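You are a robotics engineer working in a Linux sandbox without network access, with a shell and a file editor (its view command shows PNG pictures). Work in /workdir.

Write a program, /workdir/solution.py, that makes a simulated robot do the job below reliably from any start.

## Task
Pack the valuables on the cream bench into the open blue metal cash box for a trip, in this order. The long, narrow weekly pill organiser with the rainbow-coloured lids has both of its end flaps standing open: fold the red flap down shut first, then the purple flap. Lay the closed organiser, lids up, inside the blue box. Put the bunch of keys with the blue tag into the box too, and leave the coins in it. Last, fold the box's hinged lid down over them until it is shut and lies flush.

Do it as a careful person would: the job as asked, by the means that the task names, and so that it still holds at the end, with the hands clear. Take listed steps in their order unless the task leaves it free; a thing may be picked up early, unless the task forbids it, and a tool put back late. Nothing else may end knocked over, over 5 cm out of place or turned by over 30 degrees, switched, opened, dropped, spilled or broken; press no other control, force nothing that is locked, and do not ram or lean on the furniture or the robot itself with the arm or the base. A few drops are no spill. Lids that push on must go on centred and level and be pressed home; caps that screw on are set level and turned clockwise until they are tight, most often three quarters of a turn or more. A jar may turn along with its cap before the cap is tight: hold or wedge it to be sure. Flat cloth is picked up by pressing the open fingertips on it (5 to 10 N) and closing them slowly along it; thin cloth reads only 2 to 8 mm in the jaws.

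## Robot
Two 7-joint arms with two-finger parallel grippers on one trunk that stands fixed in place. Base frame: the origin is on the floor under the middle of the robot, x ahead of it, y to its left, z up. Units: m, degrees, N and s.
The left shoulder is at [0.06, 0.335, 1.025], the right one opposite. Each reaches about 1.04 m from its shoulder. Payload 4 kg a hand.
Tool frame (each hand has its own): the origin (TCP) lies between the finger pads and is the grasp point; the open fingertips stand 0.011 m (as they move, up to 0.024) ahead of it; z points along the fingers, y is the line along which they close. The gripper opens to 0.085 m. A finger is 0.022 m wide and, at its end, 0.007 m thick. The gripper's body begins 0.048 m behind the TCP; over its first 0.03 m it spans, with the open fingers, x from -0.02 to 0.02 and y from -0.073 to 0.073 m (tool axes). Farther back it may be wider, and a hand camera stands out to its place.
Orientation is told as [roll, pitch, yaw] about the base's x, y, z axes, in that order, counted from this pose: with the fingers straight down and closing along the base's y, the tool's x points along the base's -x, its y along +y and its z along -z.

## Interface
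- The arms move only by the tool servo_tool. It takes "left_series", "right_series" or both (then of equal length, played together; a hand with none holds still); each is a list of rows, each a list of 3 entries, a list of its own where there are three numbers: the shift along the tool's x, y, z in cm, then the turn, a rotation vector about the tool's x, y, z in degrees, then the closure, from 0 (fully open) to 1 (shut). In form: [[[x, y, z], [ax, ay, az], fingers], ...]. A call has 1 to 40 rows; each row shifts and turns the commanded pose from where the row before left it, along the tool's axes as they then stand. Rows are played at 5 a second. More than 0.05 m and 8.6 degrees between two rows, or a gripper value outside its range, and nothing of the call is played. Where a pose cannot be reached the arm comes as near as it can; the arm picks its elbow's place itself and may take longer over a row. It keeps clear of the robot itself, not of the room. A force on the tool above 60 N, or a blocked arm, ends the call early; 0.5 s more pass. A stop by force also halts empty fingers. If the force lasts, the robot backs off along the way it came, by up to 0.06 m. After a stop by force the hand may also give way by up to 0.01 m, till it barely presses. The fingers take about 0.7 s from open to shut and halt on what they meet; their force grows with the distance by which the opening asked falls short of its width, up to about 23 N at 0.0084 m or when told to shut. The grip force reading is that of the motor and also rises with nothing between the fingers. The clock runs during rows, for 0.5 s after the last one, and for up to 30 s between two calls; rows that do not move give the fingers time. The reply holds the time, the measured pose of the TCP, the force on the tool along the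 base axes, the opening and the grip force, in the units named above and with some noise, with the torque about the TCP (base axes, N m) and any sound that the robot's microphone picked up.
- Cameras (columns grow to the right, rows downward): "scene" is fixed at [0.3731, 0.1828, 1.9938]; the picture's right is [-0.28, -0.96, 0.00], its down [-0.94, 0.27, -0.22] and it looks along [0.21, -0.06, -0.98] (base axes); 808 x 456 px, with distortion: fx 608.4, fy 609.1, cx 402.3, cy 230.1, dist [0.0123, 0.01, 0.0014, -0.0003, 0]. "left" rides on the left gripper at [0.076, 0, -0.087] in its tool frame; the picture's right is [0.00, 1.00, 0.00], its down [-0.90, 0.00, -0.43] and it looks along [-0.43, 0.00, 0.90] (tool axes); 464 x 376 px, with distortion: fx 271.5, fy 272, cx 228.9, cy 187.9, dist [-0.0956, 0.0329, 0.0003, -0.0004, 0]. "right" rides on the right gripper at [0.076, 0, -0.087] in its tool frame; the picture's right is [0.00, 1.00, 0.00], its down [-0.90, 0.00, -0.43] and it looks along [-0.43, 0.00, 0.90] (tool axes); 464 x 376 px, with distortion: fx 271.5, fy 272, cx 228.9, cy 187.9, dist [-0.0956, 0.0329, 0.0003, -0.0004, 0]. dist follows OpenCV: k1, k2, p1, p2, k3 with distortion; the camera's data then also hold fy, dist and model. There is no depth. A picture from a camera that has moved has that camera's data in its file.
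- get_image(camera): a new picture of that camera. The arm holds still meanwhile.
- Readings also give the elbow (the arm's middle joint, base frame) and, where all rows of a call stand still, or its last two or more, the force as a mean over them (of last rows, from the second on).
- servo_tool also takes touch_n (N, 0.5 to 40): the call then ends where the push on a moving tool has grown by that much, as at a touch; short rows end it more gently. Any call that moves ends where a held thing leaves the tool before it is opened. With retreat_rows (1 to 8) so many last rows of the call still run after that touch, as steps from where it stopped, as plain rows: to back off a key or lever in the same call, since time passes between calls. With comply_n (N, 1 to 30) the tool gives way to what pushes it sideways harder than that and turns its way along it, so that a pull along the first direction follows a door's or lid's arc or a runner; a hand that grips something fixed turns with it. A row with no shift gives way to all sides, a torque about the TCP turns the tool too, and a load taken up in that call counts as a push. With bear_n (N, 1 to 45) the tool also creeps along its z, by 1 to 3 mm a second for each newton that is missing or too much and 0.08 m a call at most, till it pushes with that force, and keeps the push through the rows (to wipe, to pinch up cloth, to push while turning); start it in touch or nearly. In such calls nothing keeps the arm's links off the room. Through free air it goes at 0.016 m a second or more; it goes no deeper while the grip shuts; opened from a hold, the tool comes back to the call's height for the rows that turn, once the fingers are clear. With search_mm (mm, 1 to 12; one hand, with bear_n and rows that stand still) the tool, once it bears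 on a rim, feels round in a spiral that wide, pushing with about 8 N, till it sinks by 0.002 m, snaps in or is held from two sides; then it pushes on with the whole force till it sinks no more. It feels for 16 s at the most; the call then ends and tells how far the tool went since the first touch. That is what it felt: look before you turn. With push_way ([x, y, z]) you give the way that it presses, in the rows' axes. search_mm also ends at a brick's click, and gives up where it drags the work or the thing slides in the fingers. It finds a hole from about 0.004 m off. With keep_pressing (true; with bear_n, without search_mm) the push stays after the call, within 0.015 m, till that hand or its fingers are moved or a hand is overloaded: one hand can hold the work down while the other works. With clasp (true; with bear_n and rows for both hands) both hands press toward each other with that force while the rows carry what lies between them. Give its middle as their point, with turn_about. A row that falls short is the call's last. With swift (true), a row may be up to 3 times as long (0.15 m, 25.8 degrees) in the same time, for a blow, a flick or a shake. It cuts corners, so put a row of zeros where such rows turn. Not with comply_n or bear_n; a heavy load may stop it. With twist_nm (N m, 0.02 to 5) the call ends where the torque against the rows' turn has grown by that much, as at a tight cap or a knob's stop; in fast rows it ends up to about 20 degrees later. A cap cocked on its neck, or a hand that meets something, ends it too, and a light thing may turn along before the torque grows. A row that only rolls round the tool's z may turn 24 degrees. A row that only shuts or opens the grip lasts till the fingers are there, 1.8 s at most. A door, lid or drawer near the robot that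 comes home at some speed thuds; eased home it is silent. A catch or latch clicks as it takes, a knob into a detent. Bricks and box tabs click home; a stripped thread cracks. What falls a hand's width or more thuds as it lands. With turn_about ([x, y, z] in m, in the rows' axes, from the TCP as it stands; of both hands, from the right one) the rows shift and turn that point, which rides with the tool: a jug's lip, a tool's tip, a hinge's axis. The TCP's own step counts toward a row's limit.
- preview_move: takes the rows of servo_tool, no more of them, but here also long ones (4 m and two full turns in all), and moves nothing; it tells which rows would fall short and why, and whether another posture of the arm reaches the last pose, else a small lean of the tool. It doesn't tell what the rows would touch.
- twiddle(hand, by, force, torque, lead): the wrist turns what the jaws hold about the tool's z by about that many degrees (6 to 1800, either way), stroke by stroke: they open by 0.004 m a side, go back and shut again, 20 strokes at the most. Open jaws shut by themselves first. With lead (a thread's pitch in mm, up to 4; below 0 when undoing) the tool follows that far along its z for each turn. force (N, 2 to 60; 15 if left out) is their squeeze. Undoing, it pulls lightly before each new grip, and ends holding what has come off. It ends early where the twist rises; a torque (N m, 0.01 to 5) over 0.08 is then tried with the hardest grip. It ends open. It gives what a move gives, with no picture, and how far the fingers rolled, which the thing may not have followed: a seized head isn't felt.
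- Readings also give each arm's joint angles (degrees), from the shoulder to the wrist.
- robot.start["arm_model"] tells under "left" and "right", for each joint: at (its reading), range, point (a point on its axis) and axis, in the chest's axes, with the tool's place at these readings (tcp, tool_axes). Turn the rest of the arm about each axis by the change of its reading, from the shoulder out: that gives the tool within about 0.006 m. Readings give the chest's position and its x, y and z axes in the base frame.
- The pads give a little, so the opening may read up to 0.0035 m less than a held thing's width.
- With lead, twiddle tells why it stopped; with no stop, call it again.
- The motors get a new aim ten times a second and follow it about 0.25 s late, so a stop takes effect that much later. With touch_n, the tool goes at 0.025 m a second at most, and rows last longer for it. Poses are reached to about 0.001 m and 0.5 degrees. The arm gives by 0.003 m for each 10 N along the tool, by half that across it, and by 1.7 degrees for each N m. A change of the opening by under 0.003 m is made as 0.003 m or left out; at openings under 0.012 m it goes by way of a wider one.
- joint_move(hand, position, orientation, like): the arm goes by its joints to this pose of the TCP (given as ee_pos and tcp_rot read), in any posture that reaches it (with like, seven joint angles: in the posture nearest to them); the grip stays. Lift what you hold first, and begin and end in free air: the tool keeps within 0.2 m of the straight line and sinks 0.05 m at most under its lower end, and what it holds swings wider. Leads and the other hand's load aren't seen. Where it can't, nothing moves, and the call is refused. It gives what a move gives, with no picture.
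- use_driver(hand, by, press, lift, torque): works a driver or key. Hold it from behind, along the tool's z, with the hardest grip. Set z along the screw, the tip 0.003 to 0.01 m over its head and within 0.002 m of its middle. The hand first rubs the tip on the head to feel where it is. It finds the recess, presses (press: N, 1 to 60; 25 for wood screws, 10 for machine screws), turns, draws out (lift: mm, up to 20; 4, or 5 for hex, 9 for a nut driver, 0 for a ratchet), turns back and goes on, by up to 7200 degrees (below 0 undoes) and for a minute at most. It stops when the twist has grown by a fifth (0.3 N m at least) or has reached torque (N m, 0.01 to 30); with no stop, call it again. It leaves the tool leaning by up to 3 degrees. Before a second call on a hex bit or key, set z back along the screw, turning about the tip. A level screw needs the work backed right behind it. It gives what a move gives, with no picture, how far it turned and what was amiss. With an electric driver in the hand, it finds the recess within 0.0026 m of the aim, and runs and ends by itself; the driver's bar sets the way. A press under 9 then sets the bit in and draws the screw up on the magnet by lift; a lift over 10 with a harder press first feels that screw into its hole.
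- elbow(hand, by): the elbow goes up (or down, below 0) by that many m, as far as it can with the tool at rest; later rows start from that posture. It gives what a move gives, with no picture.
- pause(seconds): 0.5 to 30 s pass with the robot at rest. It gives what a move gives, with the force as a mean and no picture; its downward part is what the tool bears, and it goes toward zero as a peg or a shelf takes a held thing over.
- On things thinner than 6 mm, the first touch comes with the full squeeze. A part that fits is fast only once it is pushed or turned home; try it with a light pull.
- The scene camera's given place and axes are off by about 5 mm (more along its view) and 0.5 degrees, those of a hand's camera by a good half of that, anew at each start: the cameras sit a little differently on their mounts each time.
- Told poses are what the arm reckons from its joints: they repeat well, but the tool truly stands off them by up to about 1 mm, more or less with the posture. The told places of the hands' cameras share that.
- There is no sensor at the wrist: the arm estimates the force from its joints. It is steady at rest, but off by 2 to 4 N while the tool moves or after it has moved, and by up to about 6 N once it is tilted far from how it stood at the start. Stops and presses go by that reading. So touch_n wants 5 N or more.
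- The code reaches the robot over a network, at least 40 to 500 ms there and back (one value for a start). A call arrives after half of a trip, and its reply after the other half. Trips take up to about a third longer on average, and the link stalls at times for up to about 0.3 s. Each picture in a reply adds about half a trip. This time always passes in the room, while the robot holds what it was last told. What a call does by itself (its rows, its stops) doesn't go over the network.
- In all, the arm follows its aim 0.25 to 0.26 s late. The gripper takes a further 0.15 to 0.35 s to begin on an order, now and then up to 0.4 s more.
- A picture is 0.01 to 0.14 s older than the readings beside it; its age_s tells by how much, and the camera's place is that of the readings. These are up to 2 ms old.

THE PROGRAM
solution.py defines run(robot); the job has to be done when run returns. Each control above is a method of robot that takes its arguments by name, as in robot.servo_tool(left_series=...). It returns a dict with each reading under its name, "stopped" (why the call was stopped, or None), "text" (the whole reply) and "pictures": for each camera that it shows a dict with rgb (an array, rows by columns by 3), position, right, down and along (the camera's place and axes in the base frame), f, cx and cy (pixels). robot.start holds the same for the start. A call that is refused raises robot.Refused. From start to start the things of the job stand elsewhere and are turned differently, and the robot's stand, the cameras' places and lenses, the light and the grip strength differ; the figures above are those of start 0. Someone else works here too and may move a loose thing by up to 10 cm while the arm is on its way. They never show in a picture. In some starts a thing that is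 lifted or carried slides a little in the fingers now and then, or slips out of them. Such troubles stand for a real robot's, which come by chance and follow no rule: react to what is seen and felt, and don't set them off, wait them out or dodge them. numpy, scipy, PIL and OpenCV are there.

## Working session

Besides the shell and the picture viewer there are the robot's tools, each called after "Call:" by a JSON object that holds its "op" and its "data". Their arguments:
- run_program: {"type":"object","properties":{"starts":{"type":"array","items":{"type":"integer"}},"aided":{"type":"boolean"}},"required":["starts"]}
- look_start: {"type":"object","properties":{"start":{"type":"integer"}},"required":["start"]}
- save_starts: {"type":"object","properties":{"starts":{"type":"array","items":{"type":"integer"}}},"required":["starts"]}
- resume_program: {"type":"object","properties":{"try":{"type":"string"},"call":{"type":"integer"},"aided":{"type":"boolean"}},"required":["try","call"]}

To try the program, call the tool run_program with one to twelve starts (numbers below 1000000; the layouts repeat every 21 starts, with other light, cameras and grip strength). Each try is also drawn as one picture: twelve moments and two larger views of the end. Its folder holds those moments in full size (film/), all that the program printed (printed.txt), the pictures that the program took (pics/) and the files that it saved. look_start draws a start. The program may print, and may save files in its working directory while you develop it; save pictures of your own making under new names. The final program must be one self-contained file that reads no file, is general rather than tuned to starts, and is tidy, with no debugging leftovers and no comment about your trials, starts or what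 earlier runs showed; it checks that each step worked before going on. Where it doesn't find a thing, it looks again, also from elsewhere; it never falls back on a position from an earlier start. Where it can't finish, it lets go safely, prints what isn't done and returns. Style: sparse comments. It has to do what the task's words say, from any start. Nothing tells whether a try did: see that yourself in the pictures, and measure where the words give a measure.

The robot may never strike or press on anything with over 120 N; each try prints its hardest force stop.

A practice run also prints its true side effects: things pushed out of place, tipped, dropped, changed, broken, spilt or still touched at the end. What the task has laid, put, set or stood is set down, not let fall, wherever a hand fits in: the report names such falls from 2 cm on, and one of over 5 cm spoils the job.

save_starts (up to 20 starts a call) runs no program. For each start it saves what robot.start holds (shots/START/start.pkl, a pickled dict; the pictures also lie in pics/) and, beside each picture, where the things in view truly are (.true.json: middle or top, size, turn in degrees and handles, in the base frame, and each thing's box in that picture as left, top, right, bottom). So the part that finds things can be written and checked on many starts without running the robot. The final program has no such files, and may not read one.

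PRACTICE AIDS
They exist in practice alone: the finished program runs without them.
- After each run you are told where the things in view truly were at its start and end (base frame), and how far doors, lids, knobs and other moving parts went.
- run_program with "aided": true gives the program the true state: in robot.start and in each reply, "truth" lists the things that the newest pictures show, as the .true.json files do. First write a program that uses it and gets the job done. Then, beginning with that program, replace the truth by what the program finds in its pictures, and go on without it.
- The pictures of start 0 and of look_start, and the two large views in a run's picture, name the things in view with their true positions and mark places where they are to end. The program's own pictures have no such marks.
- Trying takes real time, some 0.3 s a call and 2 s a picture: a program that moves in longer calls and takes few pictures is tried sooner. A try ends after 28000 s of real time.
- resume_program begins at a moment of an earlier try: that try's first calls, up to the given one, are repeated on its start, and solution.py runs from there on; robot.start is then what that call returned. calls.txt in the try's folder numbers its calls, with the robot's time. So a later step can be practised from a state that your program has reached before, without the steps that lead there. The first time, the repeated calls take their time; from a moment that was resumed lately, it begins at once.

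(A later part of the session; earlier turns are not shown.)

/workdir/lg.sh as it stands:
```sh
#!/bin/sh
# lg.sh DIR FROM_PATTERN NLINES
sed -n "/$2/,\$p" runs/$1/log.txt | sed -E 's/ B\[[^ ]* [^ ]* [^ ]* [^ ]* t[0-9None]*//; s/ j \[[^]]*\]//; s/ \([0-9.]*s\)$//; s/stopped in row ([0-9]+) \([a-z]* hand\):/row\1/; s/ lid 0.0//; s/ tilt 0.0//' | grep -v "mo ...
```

```bash
cd /workdir; cat src/c_move.py src/d_plan.py
```

```text
UPPER_ARM, FOREARM, WRIST_TO_TCP = 0.421, 0.314, 0.3095
CLUTTER_HEIGHT = 0.17
BLOCKED = 100.0


class Trouble(Exception):
    pass


def tool_axes(yaw, lean=(0.0, 0.0)):
    """Fingers down and turned by `yaw`, then the wrist leant toward `lean` by its length in degrees."""
    return Rotation.from_rotvec(np.radians([-lean[1], lean[0], 0.0])).as_matrix() @ spin(yaw) @ FINGERS_DOWN


def yaw_and_lean(axes):
    back = -axes[:, 2]
    lean = back[:2] / (np.linalg.norm(back[:2]) + 1e-9) * np.degrees(np.arccos(np.clip(back[2], -1, 1)))
    return heading(-(tool_axes(0.0, lean) @ FINGERS_DOWN).T @ axes[:, 0]), lean


def leans(sizes, count=8):
    return [np.zeros(2)] + [size * spin(a)[:2, 0] for size in sizes for a in np.arange(count) * 360 / count]


def over(values, limit):
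    return np.clip(values - limit, 0, None)


def unpacked(frames):
    return np.array([f.p for f in frames]), np.array([f.R for f in frames])


def backed(frame, by):
    return frame.shifted(-by * frame.R[:, 2])


def levelled(frame, points, z):
    """The frame, raised or lowered until the lowest of its points is at this height."""
    return frame.shifted(UP * (z - frame(points)[:, 2].min()))


def touching(axes, point, normal):
    """The pose in which the shut fingertips meet a surface with this normal at this point."""
    tips = fingertips(0.0) @ axes.T
    weights = np.exp(-(tips - tips[0]) @ normal / 0.0004)
    return Frame(point - weights @ tips / weights.sum(), axes)


def block(frame, low, high):
    low, high = np.array(low, float), np.array(high, float)
    return Frame(frame((low + high) / 2), frame.R), (high - low) / 2


def block_gaps(blocks, points):
    gaps = np.full(points.shape[:-1], 1.0)
    for frame, half in blocks:
        outside = np.abs(frame.local(points)) - half
        gaps = np.minimum(gaps, np.linalg.norm(outside.clip(0), axis=-1) + outside.max(-1).clip(None, 0))
    return gaps


def wall_blocks(box):
    (x, y), t = BOX_HALF, 0.003
    return [block(box.frame, (a, b, 0), (c, d, BOX_RIM))
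            for a, b, c, d in ((-x, -y, x, t - y), (-x, y - t, x, y + 0.004), (-x, -y, t - x, y), (x - t, -y, x, y))]


def lid_block(frame, degrees):
    return block(frame @ hinged(BOX_HINGE, degrees), (-BOX_HALF[0], -0.174, 0), (BOX_HALF[0], 0, LID_DEPTH))


def organiser_block(frame):
    return block(frame, (-0.105, -0.028, 0), (0.105, 0.020, 0.026))


def flap_block(frame, cell):
    return block(frame @ flap_frame(cell, FLAP_OPEN), (-0.014, -0.048, -0.002), (0.014, 0, 0.001))


ORGANISER_BALLS = np.array([(x, y, 0.013, 0.013) for x in np.linspace(-0.093, 0.093, 9) for y in (-0.016, 0.008)])
KEY_BALLS = np.array([(x, y, 0.004, 0.005) for x, y in (
    (-0.023, 0), (-0.015, 0.009), (-0.015, -0.009), (0.036, 0), (0.028, 0.025), (0.028, -0.025),
    (0.0, 0.017), (0.0, -0.017), (0.015, 0.0), (0.033, 0.013), (0.033, -0.013))])


def carried(balls, held):
    return np.column_stack([held(balls[:, :3]), balls[:, 3]])


@dataclass
class Room:
    blocks: list
    clutter: Clutter

    def cost(self, places, axes, balls, berth=0.025):
        centres = places[:, None] + np.einsum("nij,kj->nki", axes, balls[:, :3])
        hard = (block_gaps(self.blocks, centres) - balls[:, 3]).min(1)
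        beside = (self.clutter.distance(centres) if self.clutter else 1.0) - balls[:, 3]
        above = centres[..., 2] - balls[:, 3] - BENCH
        soft = np.minimum(np.maximum(beside, above - CLUTTER_HEIGHT), beside + 0.10).min(1)
        return (50 * over(berth, hard) + 150 * over(0.008, hard) + 20 * over(0.025, soft)
                + BLOCKED * ((hard < 0.002) | (above.min(1) < -0.006)))

    def unseen(self, frames, points):
        """For each pose of a hand, the share of the points that its camera would miss."""
        places, axes = unpacked(frames)
        eyes = places + axes @ CAMERA
        rays = points - eyes[:, None]
        local = np.einsum("nki,nij->nkj", rays, axes)
        pitch = np.degrees(np.arctan2(-local[..., 0], local[..., 2]))
        framed = (pitch > -5) & (pitch < 40) & (np.abs(local[..., 1]) < 0.55 * np.linalg.norm(local, axis=2))
        along = eyes[:, None, None] + np.linspace(0, 0.9, 12)[:, None] * rays[:, :, None]
        return 1 - (framed & (block_gaps(self.blocks, along).min(2) > 0)).mean(1)


class Hand:
    def __init__(self, robot, side):
        self.robot, self.side = robot, side
        self.outward = 1.0 if side == "left" else -1.0
        self.shoulder = np.array(robot.start["chest position"]) + [0.06, 0.335 * self.outward, 0.0]
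        self.note(robot.start)
        self.aim, self.opening = self.pose, min(self.width, 0.085)
        self.clicked = False
        self.mount_error, self.mount_score = np.zeros(3), 0.0

    def note(self, reply):
        axes = Rotation.from_euler("xyz", reply[self.side + "_tcp_rot"], degrees=True).as_matrix() @ FINGERS_DOWN
        self.pose = Frame(np.array(reply[self.side + "_ee_pos"], float), axes)
        self.width = reply[self.side + "_gripper_width"]
        self.joints = reply[self.side + "_joint angles"]

    def look(self):
        picture = self.robot.get_image(camera=self.side)["pictures"][self.side]
        if self.width > 0.08:
            error, score = mount_error(View(picture), self.pose, self.width)
            if score > self.mount_score:
                self.mount_error, self.mount_score = error, score
        return View({**picture, "position": picture["position"] + self.pose.R @ self.mount_error}, self.pose, self.width)

    def posture(self, places, axes):
        """Shoulder-to-wrist distance, wrist bend and the last joint's way from its stop, with the elbow up and out."""
        reach = places - WRIST_TO_TCP * axes[:, :, 2] - self.shoulder
        distance = np.linalg.norm(reach, axis=1, keepdims=True)
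        along = reach / distance
        side = np.cross(UP, along)
        side /= np.linalg.norm(side, axis=1, keepdims=True)
        foot = np.minimum((distance ** 2 + UPPER_ARM ** 2 - FOREARM ** 2) / (2 * distance), UPPER_ARM)
        bulge = 0.9 * np.cross(along, side) + 0.436 * self.outward * side
        forearm = reach - foot * along - np.sqrt(UPPER_ARM ** 2 - foot ** 2) * bulge
        local = np.einsum("ni,nij->nj", forearm / np.linalg.norm(forearm, axis=1, keepdims=True), axes)
        bend = np.degrees(np.arccos(np.clip(local[:, 2], -1, 1)))
        return distance[:, 0], bend, np.degrees(np.arctan2(-local[:, 1], -local[:, 0])) % 360

    def strain(self, places, axes):
        distance, bend, wind = self.posture(places, axes)
        slack = np.minimum(wind, 360 - wind)
        return (25 * over(distance, 0.70) + 0.05 * over(bend, 105) + 0.04 * over(40, bend) + 0.03 * over(35, slack)
                + BLOCKED * ((distance > 0.726) | (distance < 0.3) | (bend > 114) | (bend < 18) | (slack < 12)))

    def cost(self, room, frames, balls, berth=0.025):
        places, axes = unpacked(frames)
        return self.strain(places, axes) + room.cost(places, axes, balls, berth)

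    def unwound(self, frame, wind=None):
        """The yaw counted so that turning evenly between two such yaws never crosses the wrist's stop."""
        if wind is None:
            wind = self.posture(frame.p[None], frame.R[None])[2][0]
        return wrap(yaw_and_lean(frame.R)[0] - wind) + wind

    @property
    def yaw(self):
        return self.unwound(self.aim, 180 - self.outward * self.joints[6])

    def within_reach(self, place, yaw, lean):
        """The lean, grown toward the shoulder as far as it takes to reach this place."""
        toward = (self.shoulder - place)[:2] / np.linalg.norm((self.shoulder - place)[:2])
        tries = [lean + extra * toward for extra in range(0, 45, 4)]
        axes = np.array([tool_axes(yaw, t) for t in tries])
        distance, bend, _ = self.posture(np.tile(place, (len(tries), 1)), axes)
        return tries[int(np.argmax((distance < 0.712) & (bend < 108)))]

    def route(self, room, start, start_yaw, goal, balls):
        """The cheapest way up, across and down, as (cost, frames)."""
        first = (start.p, start_yaw, yaw_and_lean(start.R)[1])
        last = (goal.p, self.unwound(goal), yaw_and_lean(goal.R)[1])
        ends = self.cost(room, [start, goal], balls).max()
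        lowest = max(start.p[2], goal.p[2])
        heights = [lowest] + [z for z in BENCH + np.array([0.11, 0.16, 0.21, 0.27, 0.30, 0.33]) if z > lowest + 0.01]
        asides = [np.zeros(3)] + [0.05 * spin(a)[:, 0] for a in (180, 90, -90, 0)]
        best = (np.inf, None)
        for height, aside, early in itertools.product([None] + heights, asides, (0.0, 1.0)):
            stops = [first, last]
            if height is not None:
                up, down = np.append(start.p[:2], height) + aside, np.append(goal.p[:2], height)
                yaw = first[1] + early * (last[1] - first[1])
                stops[1:1] = [(up, first[1], self.within_reach(up, first[1], first[2])),
                              (up, yaw, self.within_reach(up, yaw, first[2])),
                              (down, last[1], self.within_reach(down, last[1], last[2]))]
            elif early or aside.any():
                continue
            effort = 0.1 * early + 2 * np.linalg.norm(aside) + 2 * ((height or lowest) - lowest)
            if effort >= best[0]:
                continue
            frames = [f for a, b in zip(stops, stops[1:]) for f in self.glide(a, b)]
            costs = self.cost(room, frames, balls)
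            total = effort + over(costs.max(), ends) + 0.5 * costs.mean()
            if total < best[0]:
                best = (total, frames)
        return best

    @staticmethod
    def glide(a, b):
        count = int(np.ceil(max(np.linalg.norm(b[0] - a[0]) / 0.03,
                                (abs(b[1] - a[1]) + np.linalg.norm(b[2] - a[2])) / 8) - 1e-6))
        return [Frame(a[0] + t * (b[0] - a[0]), tool_axes(a[1] + t * (b[1] - a[1]), a[2] + t * (b[2] - a[2])))
                for t in np.linspace(0, 1, count + 1)] if count > 0 else [Frame(a[0], tool_axes(a[1], a[2]))]

    def rows(self, frames, step, degrees):
        rows, reached, at = [], [], self.aim
        for goal in frames:
            twist = Rotation.from_matrix(at.R.T @ goal.R).as_rotvec()
            count = max(1, int(np.ceil(max(np.linalg.norm(goal.p - at.p) / step,
                                           np.degrees(np.linalg.norm(twist)) / degrees) - 1e-3)))
            shift, part = (goal.p - at.p) / count, Rotation.from_rotvec(twist / count).as_matrix()
            for _ in range(count):
                rows.append([(100 * shift @ at.R).tolist(), np.degrees(twist / count).tolist(),
                             float(np.clip(1 - self.opening / 0.085, 0, 1))])
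                at = Frame(at.p + shift, at.R @ part)
                reached.append(at)
        return rows, reached

    def reaches(self, frames):
        frames = frames[:-1:int(np.ceil(len(frames) / 30))] + frames[-1:]
        rows, _ = self.rows(frames, 1.0, 60.0)
        return "fall short" not in self.robot.preview_move(**{self.side + "_series": rows[:40]})["text"]

    def follow(self, frames, step=0.04, degrees=8.4, **options):
        """Plays the frames and returns why the arm stopped early, or None."""
        rows, reached = self.rows(frames, step, degrees)
        for i in range(0, len(rows), 40):
            reply = self.robot.servo_tool(**{self.side + "_series": rows[i:i + 40]}, **options)
            self.note(reply)
            self.clicked |= "click" in str(reply.get("heard", ""))
            self.aim = reached[i:i + 40][-1]
            if reply["stopped"] or not (options or self.aim.near(self.pose, 0.006, 2.5)):
                level = angle_between(self.aim.R, self.pose.R) < 1.0
                self.aim = Frame(self.pose.p, self.aim.R if level else self.pose.R)
            if reply["stopped"]:
                return reply["stopped"]
        return None

    def move(self, frames, step=0.04, degrees=8.4):
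        stopped = self.follow(frames, step, degrees)
        if stopped or not frames[-1].near(self.pose, 0.012, 4.0):
            raise Trouble(f"the {self.side} hand did not arrive ({stopped or 'it fell short'})")

    def feel(self, frames, newtons=7.0, step=0.005):
        """Moves gently and tells whether it met something."""
        stopped = self.follow(frames, step, 3.0, touch_n=newtons)
        if stopped and "as much as was asked" not in stopped:
            raise Trouble(f"the {self.side} hand was stopped ({stopped})")
        return stopped is not None

    def way(self, room, goal, load=None, width=0.0):
        balls = hand_balls(max(self.width, width))
        cost, frames = self.route(room, self.aim, self.yaw, goal, balls if load is None else np.vstack([balls, load]))
        return frames if cost < BLOCKED / 2 else None

    def travel(self, room, goal, load=None, opening=None):
        frames = self.way(room, goal, load, opening or 0.0)
        if frames is None:
            raise Trouble(f"no free way for the {self.side} hand")
        if opening is not None:
            self.opening = opening
        self.move(frames)

    def jaws(self, opening):
        self.opening = opening
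        self.follow([self.aim])

    def relax(self):
        """Brings the arm back to its plain elbow-up posture without moving the hand."""
        like = self.outward * np.array([-35.0, 0.0, -15.0, 0.0, 0.0, 0.0, 0.0]) + [0, 10, 0, 97, 0, 85, 0]
        like[6] = self.joints[6]
        if np.abs(like - self.joints).max() > 40:
            orientation = Rotation.from_matrix(self.aim.R @ FINGERS_DOWN).as_euler("xyz", degrees=True)
            self.note(self.robot.joint_move(hand=self.side, position=self.aim.p.tolist(),
                                            orientation=orientation.tolist(), like=like.tolist()))


RED, PURPLE = 0, 6
SIGHT = np.array([-0.267, 0.0, 0.964])
LID_TOPS = np.array([((cell - 3) * CELL, -0.004, 0.028) for cell in range(1, 6)])
ORGANISER_TOPS = corners((-0.11, 0.11), (-0.028, 0.02), (0.028,))
KEY_TOPS = np.array([(-0.027, 0, 0.008), (0.04, 0, 0.008), (0.0, 0.025, 0.008), (0.0, -0.025, 0.008)])
BOX_TOPS = corners((-0.13, 0.13), (-0.09, 0.07), (BOX_RIM + 0.005,))


def attitudes(yaw, sizes, every=30):
    """Tool axes all round, upright and leaning, each with a small penalty for its lean."""
    return [(0.01 * np.linalg.norm(lean), tool_axes(yaw + more, lean))
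            for more in range(0, 360, every) for lean in leans(sizes)]


def vantages(room, points, distance):
    target, options = points.mean(0), []
    for (_, axes), nearer in itertools.product(attitudes(0, (15, 30, 45)), (1.0, 0.85)):
        ray = axes @ SIGHT
        options.append((3 * (1 + ray[2]) + 1 - nearer, [Frame(target - nearer * distance * ray - axes @ CAMERA, axes)]))
    return with_view(options, room, points)


def with_view(options, room, points, weight=3.0):
    missed = room.unseen([frames[0] for _, frames in options], points)
    return [(penalty + weight * share, frames) for (penalty, frames), share in zip(options, missed)]


def flap_folds(organiser, cell):
    """Hover, start behind the flap, then the arc that takes it down."""
    options = []
    flaps = [organiser @ flap_frame(cell, degrees) for degrees in (FLAP_OPEN, 95, 75, 55, 35, 12)]
    spot = np.array([0.001 * np.sign(cell - 3), -0.036, 0.0])
    for penalty, axes in attitudes(organiser.yaw, (15, 30)):
        arc = [touching(axes, flap(spot), flap.R[:, 2]) for flap in flaps]
        start = arc[0].shifted(0.02 * organiser.R[:, 1])
        askew = 0.4 * (1 - abs(axes[:, 1] @ organiser.R[:, 1]))
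        options += [(2 * penalty + askew + extra, [backed(start, height), start] + arc[1:])
                    for height, extra in ((0.06, 0.0), (0.10, 0.1))]
    return options


def grips(frame, yaw, pitches, width, height):
    """Poses with the jaws across `frame`, from either side and leant about the line they close along."""
    poses = []
    for flip, pitch in itertools.product((0, 180), pitches):
        axes = spin(yaw + flip) @ FINGERS_DOWN @ turn((0, 1, 0), pitch)
        tips = fingertips(width) @ axes.T
        centre = np.append(-(tip_ahead(width) - height - 0.002) * axes[:2, 2], height - tips[:, 2].min())
        poses.append((abs(pitch), frame @ Frame(centre, axes)))
    return poses


def organiser_grips(organiser):
    return [(0.02 * pitch + 25 * abs(along), pose) for along in (0.0, -0.015, 0.015, -0.03, 0.03)
            for pitch, pose in grips(organiser @ Frame(np.array([along, -0.004, 0.0]), np.eye(3)), 0,
                                     range(-40, 41, 10), ORGANISER_GRIP, 0.007)]


def organiser_beds(box):
    """The two ways the organiser can lie along the box's front wall."""
    return [box @ Frame(np.array([0.0, -0.020, COIN_TOP]) + spin(yaw) @ [0, 0.004, 0], spin(yaw)) for yaw in (0, 180)]


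def organiser_carries(organiser, beds):
    """Hover, grip, above the bed and in the bed."""
    options = []
    for (penalty, grip), bed in itertools.product(organiser_grips(organiser), beds):
        laid = bed @ organiser.inverse() @ grip
        options.append((penalty, [backed(grip, 0.08), grip, laid.shifted(0.072 * UP), laid]))
    return options


def key_grips(keys, lengthwise):
    yaw, width, centre = (90, KEYS_LENGTH, (0.0065, 0, 0)) if lengthwise else (0, KEYS_WIDTH, (0, 0, 0))
    return [(0.06 * pitch + extra, [backed(pose, height), pose]) for height, extra in ((0.075, 0.0), (0.055, 0.2))
            for pitch, pose in grips(keys.shifted(keys.R @ centre), yaw, range(-30, 31, 10), width, 0.0005)]


def key_beds(room, box, held, opening):
    """Above and on the free strip of the box's floor, for keys that are held like this."""
    load, options = carried(KEY_BALLS, held), []
    lowest = np.vstack([fingertips(opening - 0.02), held(KEY_BALLS[:, :3] * [1, 1, 0])])
    spots = box(corners((-0.05, 0.0, 0.05), (0.03, 0.036, 0.043, 0.05), (0.0,)))
    for (_, axes), spot in itertools.product(attitudes(box.yaw, (12, 24), 15), spots):
        laid = levelled(Frame(spot, axes), lowest, box.p[2] + COIN_TOP + 0.0015)
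        options.append((0.06 * (laid @ held).tilt, [laid.shifted(0.075 * UP), laid]))
    gaps = block_gaps(room.blocks, np.array([frames[1](load[:, :3]) for _, frames in options])).min(1) - 0.005
    return [(penalty + 120 * over(0.004, gap), frames) for (penalty, frames), gap in zip(options, gaps)]


def lid_pushes(box):
    """Hover, start behind the lid's top edge, and the level push that tips the lid over."""
    options = []
    for (penalty, axes), along, behind in itertools.product(
            attitudes(box.yaw, (15, 30, 45)), (-0.07, -0.035, 0.0, 0.035, 0.07), (0.18, 0.20)):
        push = [touching(axes, box((along, y, 0.195)), UP) for y in (behind, 0.12, 0.04)]
        options.append((penalty + abs(along), [push[0].shifted(0.05 * UP)] + push))
    return options


def lid_presses(box, angle):
    """Hover, then the arc on the lid's top that ends just over its place when shut."""
    options = []
    lids = [box @ hinged(BOX_HINGE, degrees) for degrees in np.linspace(angle + 8, 8, 4)]
    for (penalty, axes), along in itertools.product(attitudes(box.yaw, (12, 24)), (-0.04, 0.0, 0.04)):
        arc = [touching(axes, lid((along, -0.145, LID_DEPTH)), lid.R[:, 2]) for lid in lids]
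        options.append((3 * penalty + 3 * abs(along), [arc[0].shifted(0.03 * lids[0].R[:, 2])] + arc))
    return options
```

```bash
cd /workdir; cat src/e_job.py src/z_dev.py
```

```text
REST = np.array([0.33, 0.45, 1.10])
PRESSES = (12, 20, 30, 40)


class Job:
    def __init__(self, robot):
        self.robot = robot
        self.hands = [Hand(robot, side) for side in ("left", "right")]
        self.box = self.organiser = self.clutter = self.pickup = None
        self.scene_error = np.zeros(3)
        self.standing = {RED, PURPLE}
        self.latched = set()
        self.organiser_packed = self.keys_packed = self.lid_latched = False

    def room(self, organiser=True, but_flap=None, lid=None):
        if self.box is None:
            return Room([block(Frame.flat(0, 0, 0), (0.52, -1, 0), (1.2, 1, 0.23))], None)
        blocks = wall_blocks(self.box) + [lid_block(self.box.frame, self.box.lid if lid is None else lid)]
        if self.organiser is not None:
            blocks += [flap_block(self.organiser, cell) for cell in self.standing if cell != but_flap]
            blocks += [organiser_block(self.organiser)] if organiser else []
        return Room(blocks, self.clutter)

    def resting(self, hand):
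        return np.linalg.norm(hand.pose.p - REST * [1, hand.outward, 1]) < 0.03

    def choose(self, options, stages, hands=None, load=None):
        """The best hand and frames among (penalty, frames); each stage is (room, balls, berth) for one of the frames."""
        ranked = []
        for hand in hands or self.hands:
            costs = np.array([hand.cost(room, [frames[k] for _, frames in options], balls, berth)
                              for k, (room, balls, berth) in enumerate(stages)])
            costs = costs.max(0) + costs.mean(0)
            costs += [penalty + 0.002 * angle_between(hand.aim.R, frames[0].R) for penalty, frames in options]
            costs += [5 * over(-hand.outward * frames[0].p[1], 0.05) for _, frames in options]
            costs += 0.3 * any(other is not hand and not self.resting(other) for other in self.hands)
            ranked += [(costs[i], hand, options[i][1]) for i in np.argsort(costs)[:6] if costs[i] < BLOCKED / 2]
        ranked.sort(key=lambda entry: entry[0])
        for _, hand, frames in ranked:
            way = hand.way(self.room(organiser=load is None or self.organiser_packed), frames[0], load)
            if way is not None:
                for other in self.hands:
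                    if other is not hand:
                        self.park(other)
                if hand.reaches(way + frames[:2]):
                    return hand, frames
        raise Trouble("no hand has room for the next move")

    def park(self, hand):
        if not self.resting(hand):
            hand.travel(self.room(), Frame(REST * [1, hand.outward, 1], tool_axes(float(np.clip(hand.yaw, 110, 250)))))
            hand.relax()

    def go(self, hand, goal, opening):
        hand.travel(self.room(), goal, opening=opening)

    def scene(self):
        picture = self.robot.get_image(camera="scene")["pictures"]["scene"]
        return View({**picture, "position": np.asarray(picture["position"]) - self.scene_error})

    def overview(self):
        for hand in self.hands:
            self.park(hand)
        return self.scene()

    def close_view(self, points, distance, hands=None):
        room = self.room()
        hand, (vantage,) = self.choose(vantages(room, points, distance), [(room, hand_balls(0.085), 0.04)], hands)
        self.go(hand, vantage, 0.085)
        return hand.look()

    def search(self, what, find, first, sides):
        """Looks in the first view, then along the bench with the hands' cameras."""
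        spots = [Frame.flat(0.65, y, 0)(corners((-0.12, 0.12), (-0.15, 0.15), (0.01,))) for y in sides]
        for view in itertools.chain([first], (self.close_view(points, 0.42) for points in spots)):
            found = find(view)
            if found:
                return found
        raise Trouble(f"I cannot find {what}")

    def survey(self):
        scene = self.overview()
        self.box = rough = self.search("the box", find_box, scene, (0.0, -0.25, 0.25))
        organiser = find_organiser(scene)
        self.organiser = organiser and organiser.frame
        self.clutter = Clutter(scene, self.box, self.organiser)
        view = self.close_view(self.box.frame(BOX_TOPS), 0.38)
        box = fit_box(view, rough, 0.3)
        box = box if box.quality > 0.6 else find_box(view)
        if box is None:
            raise Trouble("the box is not where the scene camera showed it")
        in_scene = fit_box(scene, box)
        if in_scene.quality > 0.6 and in_scene.frame.near(box.frame, 0.03, 4):
            self.scene_error += in_scene.frame.p - box.frame.p
        self.box = box
        if not self.keys_packed:
            self.locate_organiser(scene)

    def locate_organiser(self, scene):
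        self.organiser = self.search("the organiser", find_organiser, scene, (0.4, 0.15, -0.1, -0.4)).frame
        view = self.close_view(self.organiser(ORGANISER_TOPS), 0.27)
        sighting = find_organiser(view, self.floor_at(self.organiser.p))
        if sighting is None:
            raise Trouble("the organiser is not where it was first seen")
        self.note_organiser(view, sighting.frame)

    def floor_at(self, place):
        return BENCH + COIN_TOP * (np.abs(self.box.frame.local(place)[:2]) < BOX_HALF).all()

    def note_organiser(self, view, frame):
        self.organiser = frame
        for cell in (RED, PURPLE):
            angle = flap_angle(view, frame, cell)
            if angle:
                self.standing.add(cell)
                self.latched.discard(cell)
            elif angle == 0:
                self.standing.discard(cell)
        footprint = self.box.frame.local(frame(corners((-0.1, 0.1), (-0.022, 0.016), (0.0,))))
        self.organiser_packed = bool((np.abs(footprint[:, :2]) < BOX_HALF).all() and footprint[:, 2].max() < 0.02)

    def confirm_organiser(self, hand):
        """Looks once more from just above; returns the small correction that a planned move needs."""
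        planned, sighting = self.organiser, fit_organiser(hand.look(), self.organiser)
        if sighting.quality < 0.45 or not sighting.frame.near(planned, 0.012, 5):
            raise Trouble("the organiser has moved")
        self.organiser = sighting.frame
        return sighting.frame @ planned.inverse()

    def press_home(self, hand):
        """Presses straight down, harder each time, until the catch clicks."""
        start = hand.aim
        for newtons in PRESSES:
            if hand.clicked:
                break
            if not hand.feel([start.shifted(-0.04 * UP)], newtons, 0.002):
                raise Trouble("there was nothing under the fingers to press")
            hand.move([start], 0.01)
        return hand.clicked

    def fold_flap(self, cell):
        shut, whole, rest = hand_balls(0.0), self.room(), self.room(organiser=False, but_flap=cell)
        options = with_view(flap_folds(self.organiser, cell), whole, self.organiser(LID_TOPS), 2.0)
        hand, frames = self.choose(options, [(whole, shut, 0.02), (whole, shut, 0.0)] + [(rest, shut, 0.02)] * 5)
        self.go(hand, frames[0], 0.0)
        correction = self.confirm_organiser(hand)
        frames = [correction @ frame for frame in frames]
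        hand.clicked = False
        if hand.feel(frames[:2], 9) or hand.feel(frames[2:], 9) and not hand.aim.near(frames[-1], 0.008, 5):
            raise Trouble(f"the fingers met something on their way round the {LID_COLOURS[cell]} flap")
        clicked = self.press_home(hand)
        self.standing.discard(cell)
        hand.move([backed(hand.aim, 0.06)], 0.02)
        if not clicked:
            raise Trouble(f"the {LID_COLOURS[cell]} flap did not click shut")
        self.latched.add(cell)

    def take(self, hand, hover, grip, width):
        if hand.feel([hover, grip], 8) and not hand.aim.near(grip, 0.003, 5):
            raise Trouble("the fingers met something on their way down")
        hand.jaws(0.0)
        self.pickup = (hand, grip, width)
        if abs(hand.width - width) > 0.007:
            raise Trouble("the fingers did not close on it")
        hand.move([grip.shifted(0.03 * UP)], 0.01)
        self.check_hold()

    def check_hold(self):
        hand, _, width = self.pickup
        if hand.width < width - 0.012:
            raise Trouble("it slipped from the fingers")

    def let_go(self, hand, opening):
        hand.jaws(opening)
        self.pickup = None
        hand.move([hand.aim.shifted(0.072 * UP)], 0.015)

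    def check_box(self):
        view = self.scene()
        same, anew = fit_box(view, self.box), find_box(view)
        box = anew if anew and anew.lid > 90 and anew.quality > same.quality + 0.05 else same
        if box.quality > 0.5 and not box.frame.near(self.box.frame, 0.012, 5):
            raise Trouble("the box has moved")

    def pack_organiser(self):
        free, balls = self.room(organiser=False), hand_balls(0.07)
        options = with_view(organiser_carries(self.organiser, organiser_beds(self.box.frame)), free, self.organiser(LID_TOPS), 1.0)
        hand, (hover, grip, above, laid) = self.choose(options, [(free, balls, 0.02)] * 2 + [(free, hand_balls(0.056), 0.012)] * 2)
        held = grip.inverse() @ self.organiser
        bed = laid @ held
        self.go(hand, hover, 0.07)
        correction = self.confirm_organiser(hand)
        self.take(hand, correction @ hover, correction @ grip, ORGANISER_GRIP)
        hand.travel(free, above, carried(ORGANISER_BALLS, held))
        self.check_hold()
        self.check_box()
        self.debug_held(hand, held)
        if not hand.feel([laid.shifted(-0.006 * UP)], 5, 0.004) or hand.aim.p[2] > laid.p[2] + 0.008:
            raise Trouble("the organiser did not come to rest on the box's floor")
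        self.let_go(hand, 0.056)
        self.organiser = bed
        view = self.close_view(bed(ORGANISER_TOPS), 0.25, [hand])
        sighting = fit_organiser(view, bed)
        if sighting.quality < 0.45:
            raise Trouble("the organiser does not lie as it was laid")
        self.note_organiser(view, sighting.frame)

    def debug_held(self, hand, held):
        pass

    def locate_keys(self):
        def guesses(view):
            return search_keys(view, self.box, self.clutter)

        for guess in self.search("the keys", guesses, self.overview(), (-0.45, -0.2, 0.1, 0.4)):
            keys = find_keys(self.close_view(guess(KEY_TOPS), 0.24), self.box, guess.p)
            if keys:
                return keys.frame
        raise Trouble("the keys are not where they were first seen")

    def pack_keys(self):
        keys, room = self.locate_keys(), self.room()
        width, opening = KEYS_WIDTH, 0.057
        options = with_view(key_grips(keys, False), room, keys(KEY_TOPS), 1.0)
        hand, (hover, grip) = self.choose(options, [(room, hand_balls(opening), 0.012)] * 2)
        held = grip.inverse() @ keys
        self.go(hand, hover, opening)
        seen = find_keys(hand.look(), self.box, keys.p)
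        if seen is None or not seen.frame.near(keys, 0.012, 10):
            raise Trouble("the keys have moved")
        correction = seen.frame @ keys.inverse()
        self.take(hand, correction @ hover, correction @ grip, width)
        load = carried(KEY_BALLS, held)
        _, (above, laid) = self.choose(key_beds(room, self.box.frame, held, width + 0.02),
                                       [(room, hand_balls(width + 0.014), 0.012)] * 2, [hand], load)
        hand.travel(room, above, load)
        self.check_hold()
        self.check_box()
        self.debug_held(hand, held)
        if hand.feel([laid], 5, 0.004) and hand.aim.p[2] > laid.p[2] + 0.012:
            raise Trouble("the keys met something above the box's floor")
        self.check_hold()
        self.let_go(hand, width + 0.014)
        view = self.close_view((laid @ held)(KEY_TOPS), 0.22, [hand])
        find_keys_in_box(view, self.box)
        self.keys_packed = True

    def shut_lid(self):
        shut = hand_balls(0.0)
        if self.box.lid > 60:
            stages = [(self.room(), shut, 0.012)] * 2 + [(self.room(lid=angle), WRIST_BALLS, 0.02) for angle in (90, 62)]
            hand, frames = self.choose(lid_pushes(self.box.frame), stages)
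            self.go(hand, frames[0], 0.0)
            hand.clicked = False
            if hand.feel(frames[1:2], 9) or hand.feel(frames[2:], 20):
                raise Trouble("the lid does not give way")
            self.lid_latched = hand.clicked
            self.box = replace(self.box, lid=0.0)
        room = self.room(lid=0.0)
        hand, frames = self.choose(lid_presses(self.box.frame, self.box.lid), [(room, shut, 0.012)] * 5)
        self.go(hand, frames[0], 0.0)
        hand.clicked = False
        hand.feel(frames[1:], 12)
        start = hand.aim
        hand.feel([start.shifted(-0.04 * UP)], 6, 0.002)
        print("  lid top", hand.aim(fingertips(0.0))[:, 2].min() - BENCH, self.lid_latched, hand.clicked)
        hand.move([start], 0.01)
        hand.clicked |= self.lid_latched
        self.lid_latched = self.press_home(hand)
        hand.move([backed(hand.aim, 0.05)], 0.02)
        if not self.lid_latched:
            raise Trouble("the lid did not click shut")
        self.done = True

    done = False

    def recover(self):
        if self.pickup:
            hand, grip, width = self.pickup
            if hand.width > 0.015 and not hand.aim.near(grip, 0.005, 5):
                hand.travel(self.room(organiser=False), grip.shifted(0.03 * UP))
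                hand.feel([grip.shifted(-0.005 * UP)], 5, 0.004)
            self.let_go(hand, min(width + 0.02, 0.085))

    def next_step(self):
        for cell in (RED, PURPLE):
            if cell not in self.latched:
                return f"shutting the {LID_COLOURS[cell]} flap", lambda: self.fold_flap(cell)
        if not self.organiser_packed:
            return "laying the organiser in the box", self.pack_organiser
        if not self.keys_packed:
            return "putting the keys into the box", self.pack_keys
        if not self.done:
            return "shutting the box", self.shut_lid
        return None, None


def run(robot):
    job, surveyed, setbacks = Job(robot), False, 0
    while setbacks < 8:
        name, step = job.next_step()
        try:
            if step is None:
                job.overview()
                print("The box is packed and shut.")
                return
            if surveyed:
                step()
            else:
                job.recover()
                job.survey()
                surveyed = True
        except (Trouble, robot.Refused) as trouble:
            print(f"While {name}: {trouble}.")
            surveyed, setbacks = False, setbacks + 1
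    print(f"Not done: {job.next_step()[0]} and what follows it.")


# ---------------- development logging ----------------
import time as _time
_T = {}
_run = run
_print = print
_log = []


def print(*a):
    line = " ".join(str(x) for x in a)
    _log.append(line)
    if line[:1] not in " =":
        _print(line[:200])


class _Proxy:
    def __init__(self, robot):
        self._r = robot
        self.start, self.Refused = robot.start, robot.Refused
        self.n = 0
        self._truth(robot.start)

    def _truth(self, rep):
        for t in rep.get("truth", []) or []:
            if isinstance(t, dict):
                _T[t["name"]] = {**_T.get(t["name"], {}), **t, "call": self.n}

    def __getattr__(self, name):
        f = getattr(self._r, name)

        def call(**kw):
            rep = f(**kw)
            self.n += 1
            self._truth(rep)
            if name == "servo_tool":
                side = "left" if "left_series" in kw else "right"
                j = rep[side + "_joint angles"]
                print(f"  [{self.n}] t{rep['time']:.0f} {side[0]} n{len(kw[side + '_series'])} tn{kw.get('touch_n', '-')}",
                      np.round(rep[side + "_ee_pos"], 3).tolist(), "F", rep[side + "_contact_force"], "w", rep[side + "_gripper_width"],
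                      "j", np.round(j).astype(int).tolist(), (rep["stopped"] or "").replace("the force on the tool changed by as much as was asked", "TOUCH").split("; the comm")[0][:150], rep.get("heard", "") or "")
            elif name == "preview_move":
                if "fall short" in rep["text"]:
                    print(f"  [{self.n}] PREVIEW", rep["text"])
            elif name == "joint_move":
                print(f"  [{self.n}] joint_move", rep[kw["hand"] + "_joint angles"], rep["stopped"])
            else:
                print(f"  [{self.n}] {name} {kw.get('camera')}", _state())
            return rep
        return call


def _state():
    out = ""
    for n, k in (("weekly pill box", "O"), ("bunch of keys", "K"), ("cash box", "B")):
        if n in _T:
            t = _T[n]
            out += f" {k}{t.get('centre', t.get('top'))} {t['yaw']} t{t.get('tilt')}"
    out += " " + " ".join(f"{n[:3]}{t['now']}" for n, t in _T.items() if "lid" in n and "now" in t and abs(t["now"]) > 0.05)
    return out


def _err(frame, name, off=(0, 0)):
    if frame is None:
        return "None"
    s = f"{np.round(frame.p, 3).tolist()} yaw {frame.yaw:.1f} tilt {frame.tilt:.1f}"
    if name in _T:
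        t = _T[name]
        d = frame.p[:2] - np.array(t.get("centre", t.get("top"))[:2]) - spin(t["yaw"])[:2, :2] @ off
        s += f" ERR {np.round(d * 1000, 1).tolist()} {wrap(frame.yaw - t['yaw']):.1f}"
    return s


def _wrapf(name, show):
    f = globals()[name]

    def g(*a, **k):
        t0 = _time.process_time()
        r = f(*a, **k)
        print(f"    {name}: {show(r)} ({_time.process_time() - t0:.1f}s)")
        return r
    globals()[name] = g


def _wrapm(cls, name, show=None):
    f = getattr(cls, name)

    def g(self, *a, **k):
        if show is None:
            print("==", name, *a)
        t0 = _time.process_time()
        r = f(self, *a, **k)
        if show:
            print(f"    {name}: {show(self, r)} ({_time.process_time() - t0:.1f}s)")
        return r
    setattr(cls, name, g)


def _sight(name, off=(0, 0)):
    return lambda r: "None" if r is None else f"q{r.quality:.2f} lid {r.lid:.1f} " + _err(r.frame, name, off)


def _chosen(self, r):
    hand, frames = r
    d, b, w = hand.posture(*unpacked(frames))
    y, l = yaw_and_lean(frames[-1].R)
    return f"{hand.side} {np.round(frames[-1].p, 3).tolist()} yaw {y:.0f} lean {np.round(l).tolist()} d{d.max():.3f} bend {b.min():.0f}-{b.max():.0f} wind {w[0]:.0f}/{w[-1]:.0f}"


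def _held(self, hand, held):
    view = hand.look()
    if not self.organiser_packed:
        s = fit_organiser(view, hand.pose @ held, range(7), PROPPED)
        d = (hand.pose @ held).inverse() @ s.frame
        print("    in hand", np.round(d.p * 1000, 1), np.round(Rotation.from_matrix(d.R).as_rotvec(degrees=True), 1))
    print("    expected", _err(hand.pose @ held, "bunch of keys" if self.organiser_packed else "weekly pill box", (-0.008, 0.005) if self.organiser_packed else (0, 0)))


def run(robot):
    _wrapf("fit_organiser", _sight("weekly pill box"))
    _wrapf("find_box", _sight("cash box"))
    _wrapf("find_keys", _sight("bunch of keys", (-0.008, 0.005)))
    _wrapf("find_keys_in_box", _sight("bunch of keys", (-0.008, 0.005)))
    _wrapf("flap_angle", str)
    _wrapf("mount_error", lambda r: f"{np.round(r[0] * 1000, 1)} {r[1]:.2f}")
    _wrapf("search_keys", lambda r: [_err(f, "bunch of keys", (-0.008, 0.005)) for f in r])
    _wrapm(Job, "choose", _chosen)
    _wrapm(Job, "survey", lambda s, r: "box " + _sight("cash box")(s.box) + f" scene_error {np.round(s.scene_error * 1000, 1)}")
    for n in ("fold_flap", "pack_organiser", "pack_keys", "shut_lid", "recover"):
        _wrapm(Job, n)
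    Job.debug_held = _held
    try:
        _run(_Proxy(robot))
    finally:
        open("log.txt", "w").write("\n".join(_log) + "\n")
```

```bash
cd /workdir; ./lg.sh 013_start3 "fold_flap" 40 220; ls runs/013_start3; cat runs/013_start3/calls.txt | head -30
```

```text
== fold_flap 0
    choose: left [0.784, 0.493, 0.867] yaw 68 lean [-15.0, 0.0] d0.715 bend 63-83 wind 66/66
  [13] t43 l n14 tn- [0.798, 0.433, 0.989] F [-0.8, -0.2, 0.8] w 0.0  
  [14] get_image left  O[0.723, 0.433, 0.821] -142.0 t0 K[0.714, -0.382, 0.813] -84.0 t0 mon110.0 sun110.0 cas105.0
    fit_organiser: q1.00 [0.724, 0.432, 0.81] yaw -141.8 ERR [1.0, -0.6] 0.2
  [15] t49 l n21 tn9 [0.823, 0.434, 0.893] F [-0.9, 0.9, 1.3] w 0.0  
  [16] t54 l n19 tn9 [0.784, 0.494, 0.866] F [-1.2, -1.0, 1.7] w 0.0  
  [17] t56 l n20 tn12 [0.785, 0.494, 0.863] F [-1.4, -0.4, 3.5] w 0.0 row10 TOUCH 
  [18] t58 l n1 tn- [0.783, 0.494, 0.865] F [-0.9, -0.2, 0.9] w 0.0  
  [19] t61 l n20 tn20 [0.784, 0.495, 0.863] F [-0.3, -0.2, 3.9] w 0.0 row12 TOUCH 
  [20] t62 l n1 tn- [0.784, 0.493, 0.864] F [0.0, 0.6, 1.3] w 0.0  
  [21] t66 l n20 tn30 [0.787, 0.494, 0.863] F [-2.8, -0.4, 4.2] w 0.0 row18 TOUCH 
  [22] t68 l n1 tn- [0.783, 0.495, 0.865] F [0.1, -0.1, 0.5] w 0.0  
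  [23] t72 l n20 tn40 [0.788, 0.496, 0.86] F [-9.7, -0.5, 37.4] w 0.0  click
While shutting the red flap: there was nothing under the fingers to press.
== recover
  [24] t81 l n39 tn- [0.33, 0.45, 1.098] F [-0.5, -0.7, 0.7] w 0.0  
  [25] get_image scene  O[0.722, 0.434, 0.821] -141.0 t0 K[0.714, -0.382, 0.813] -84.0 t0 sun110.0 cas105.0
    find_box: q0.96 lid 105.0 [0.72, -0.049, 0.81] yaw -88.1 ERR [3.2, 0.9] 0.9
    fit_organiser: q0.99 [0.721, 0.441, 0.81] yaw -140.3 ERR [-0.9, 7.4] 0.7
    choose: right [0.622, -0.129, 1.122] yaw -120 lean [-21.0, -21.0] d0.590 bend 59-59 wind 213/213
  [27] t90 r n16 tn- [0.621, -0.129, 1.122] F [0.1, -2.1, -1.6] w 0.0852  
  [28] get_image right  O[0.722, 0.434, 0.821] -141.0 t0 K[0.714, -0.382, 0.813] -84.0 t0 sun110.0 cas105.0
    fit_organiser: q0.99 [0.721, 0.441, 0.81] yaw -140.3 ERR [-0.9, 7.4] 0.7
  [29] t97 r n16 tn- [0.33, -0.449, 1.1] F [2.5, -0.3, -0.2] w 0.0852  
    choose: left [0.685, 0.48, 1.004] yaw 120 lean [-11.0, 11.0] d0.664 bend 79-79 wind 112/112
  [31] t103 l n14 tn- [0.685, 0.479, 1.002] F [-1.6, 0.6, 1.8] w 0.0852  
  [32] get_image left  O[0.722, 0.434, 0.821] -141.0 t0 K[0.714, -0.382, 0.813] -84.0 t0 sun110.0 cas105.0
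    fit_organiser: q1.00 [0.723, 0.433, 0.81] yaw -140.9 ERR [1.3, -1.2] 0.1
    flap_angle: 0
    flap_angle: 110.0
    survey: box q0.98 lid 104.8 [0.721, -0.05, 0.81] yaw -89.0 ERR [3.8, 0.2] 0.0 scene_error [ 6.2 -1.7  0. ]
== fold_flap 0
    choose: left [0.785, 0.506, 0.869] yaw 129 lean [-21.0, 21.0] d0.705 bend 64-76 wind 112/106
  [34] t110 l n9 tn- [0.785, 0.483, 0.979] F [-1.0, -0.5, 0.3] w 0.0  
  [35] get_image left  O[0.722, 0.434, 0.821] -141.0 t0 K[0.714, -0.382, 0.813] -84.0 t0 sun110.0 cas105.0
    fit_organiser: q0.88 [0.722, 0.433, 0.81] yaw -140.9 ERR [0.2, -1.1] 0.1
  [36] t116 l n21 tn9 [0.819, 0.448, 0.894] F [-0.9, -0.8, 1.3] w 0.0  
  [37] t121 l n18 tn9 [0.784, 0.506, 0.867] F [-1.1, -0.6, 1.1] w 0.0  
  [38] t124 l n20 tn12 [0.784, 0.506, 0.864] F [0.1, -1.1, 1.8] w 0.0 row9 TOUCH 
calls.txt
film
film.png
log.txt
pics
printed.txt
solution.py
1 3.8 s servo_tool
2 8.9 s joint_move
3 13.0 s servo_tool
4 13.4 s get_image
5 17.6 s preview_move
6 21.9 s servo_tool
7 22.2 s get_image
8 30.0 s servo_tool
9 30.4 s preview_move
10 34.2 s servo_tool
11 34.5 s get_image
12 38.1 s preview_move
13 43.0 s servo_tool
14 43.4 s get_image
15 48.9 s servo_tool
16 53.6 s servo_tool
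17 56.5 s servo_tool
18 57.6 s servo_tool
19 60.9 s servo_tool
20 62.0 s servo_tool
21 66.4 s servo_tool
22 67.5 s servo_tool
23 72.4 s servo_tool
24 81.3 s servo_tool
25 81.6 s get_image
26 84.8 s preview_move
27 89.7 s servo_tool
28 90.1 s get_image
29 97.3 s servo_tool
30 97.7 s preview_move
```

```bash
cd /workdir; ./lg.sh 013_start0 "fold_flap" 16 220; echo; grep -n "find_keys\|search_keys\|While" runs/013_start2/log.txt | cut -c1-200 | head -40
```

```text
== fold_flap 0
    choose: left [0.636, 0.472, 0.867] yaw 166 lean [-0.0, -0.0] d0.692 bend 68-89 wind 159/170
  [12] t34 l n13 tn- [0.683, 0.52, 0.954] F [0.4, 0.2, -1.2] w 0.0  
  [13] get_image left  O[0.711, 0.43, 0.821] -44.0 t0 K[0.651, -0.506, 0.813] -156.0 t0 mon110.0 sun110.0 cas105.0
    fit_organiser: q0.25 [0.693, 0.414, 0.81] yaw -48.9 ERR [-18.1, -16.5] -4.9
While shutting the red flap: the organiser has moved.
== recover
  [14] t38 l n14 tn- [0.33, 0.45, 1.1] F [-0.3, -0.1, 0.1] w 0.0  
  [15] get_image scene  O[0.711, 0.43, 0.821] -44.0 t0 K[0.651, -0.506, 0.813] -156.0 t0 mon110.0 sun110.0 cas105.0
    find_box: q0.97 lid 105.0 [0.658, -0.256, 0.81] yaw -92.6 ERR [-1.4, 0.0] -1.6
    fit_organiser: q0.98 [0.708, 0.441, 0.81] yaw -44.5 ERR [-3.3, 11.3] -0.5
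    choose: right [0.618, -0.295, 1.144] yaw -150 lean [-11.0, -11.0] d0.653 bend 88-88 wind 198/198
  [17] t44 r n13 tn- [0.618, -0.295, 1.144] F [2.0, 0.4, 1.3] w 0.0853  
  [18] get_image right  O[0.711, 0.43, 0.821] -44.0 t0 K[0.651, -0.506, 0.813] -156.0 t0 mon110.0 sun110.0 cas105.0
    fit_organiser: q0.98 [0.708, 0.441, 0.81] yaw -44.5 ERR [-3.3, 11.3] -0.5
  [19] t51 r n13 tn- [0.329, -0.45, 1.099] F [0.6, -0.5, 0.3] w 0.0853  

71:    search_keys: ['[0.678, -0.278, 0.81] yaw 150.0 tilt 0.0 ERR [3.4, 3.4] -5.0'] (5.1s)
76:    find_keys: q0.71 lid 0.0 [0.677, -0.277, 0.81] yaw 156.0 tilt 0.0 ERR [2.4, 4.4] 1.0 (6.0s)
80:    find_keys: q0.74 lid 0.0 [0.674, -0.276, 0.81] yaw 154.0 tilt 0.0 ERR [-0.6, 5.4] -1.0 (2.7s)
83:While putting the keys into the box: the fingers did not close on it.
107:    search_keys: ['[0.685, -0.265, 0.81] yaw 135.0 tilt 0.0 ERR [2.1, 3.0] -5.0'] (3.4s)
112:    find_keys: q0.77 lid 0.0 [0.685, -0.264, 0.81] yaw 140.0 tilt 0.0 ERR [2.1, 4.0] 0.0 (3.2s)
116:    find_keys: q0.82 lid 0.0 [0.684, -0.263, 0.81] yaw 140.0 tilt 0.0 ERR [1.1, 5.0] 0.0 (3.7s)
119:While putting the keys into the box: the fingers did not close on it.
144:    search_keys: ['[0.685, -0.27, 0.81] yaw 135.0 tilt 0.0 ERR [7.0, 5.4] 7.0'] (3.5s)
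149:    find_keys: q0.79 lid 0.0 [0.681, -0.271, 0.81] yaw 128.0 tilt 0.0 ERR [3.0, 4.4] 0.0 (3.5s)
153:    find_keys: q0.75 lid 0.0 [0.68, -0.269, 0.81] yaw 128.0 tilt 0.0 ERR [2.0, 6.4] 0.0 (2.7s)
156:While putting the keys into the box: the fingers did not close on it.
180:    search_keys: ['[0.728, -0.243, 0.81] yaw 135.0 tilt 0.0 ERR [7.4, 5.9] 6.0'] (3.5s)
185:    find_keys: q0.81 lid 0.0 [0.724, -0.245, 0.81] yaw 128.0 tilt 0.0 ERR [3.4, 3.9] -1.0 (2.8s)
189:    find_keys: q0.77 lid 0.0 [0.723, -0.243, 0.81] yaw 128.0 tilt 0.0 ERR [2.4, 5.9] -1.0 (2.5s)
192:While putting the keys into the box: the fingers did not close on it.
216:    search_keys: ['[0.768, -0.218, 0.81] yaw 135.0 tilt 0.0 ERR [6.4, 5.9] 6.0'] (4.0s)
221:    find_keys: q0.81 lid 0.0 [0.767, -0.219, 0.81] yaw 132.0 tilt 0.0 ERR [5.4, 4.9] 3.0 (2.6s)
225:    find_keys: None (3.0s)
226:While putting the keys into the box: the keys have moved.
248:    search_keys: ['[0.768, -0.218, 0.81] yaw 135.0 tilt 0.0 ERR [6.4, 5.9] 6.0'] (3.5s)
253:    find_keys: q0.81 lid 0.0 [0.767, -0.219, 0.81] yaw 132.0 tilt 0.0 ERR [5.4, 4.9] 3.0 (2.7s)
257:    find_keys: None (3.1s)
258:While putting the keys into the box: the keys have moved.
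280:    search_keys: ['[0.768, -0.218, 0.81] yaw 135.0 tilt 0.0 ERR [6.4, 5.9] 6.0'] (4.2s)
285:    find_keys: q0.80 lid 0.0 [0.767, -0.219, 0.81] yaw 132.0 tilt 0.0 ERR [5.4, 4.9] 3.0 (3.2s)
289:    find_keys: None (3.5s)
290:While putting the keys into the box: the keys have moved.
312:    search_keys: ['[0.768, -0.218, 0.81] yaw 135.0 tilt 0.0 ERR [6.4, 5.9] 6.0'] (3.8s)
317:    find_keys: q0.80 lid 0.0 [0.768, -0.22, 0.81] yaw 132.0 tilt 0.0 ERR [6.4, 3.9] 3.0 (2.8s)
321:    find_keys: None (3.1s)
322:While putting the keys into the box: the keys have moved.
```

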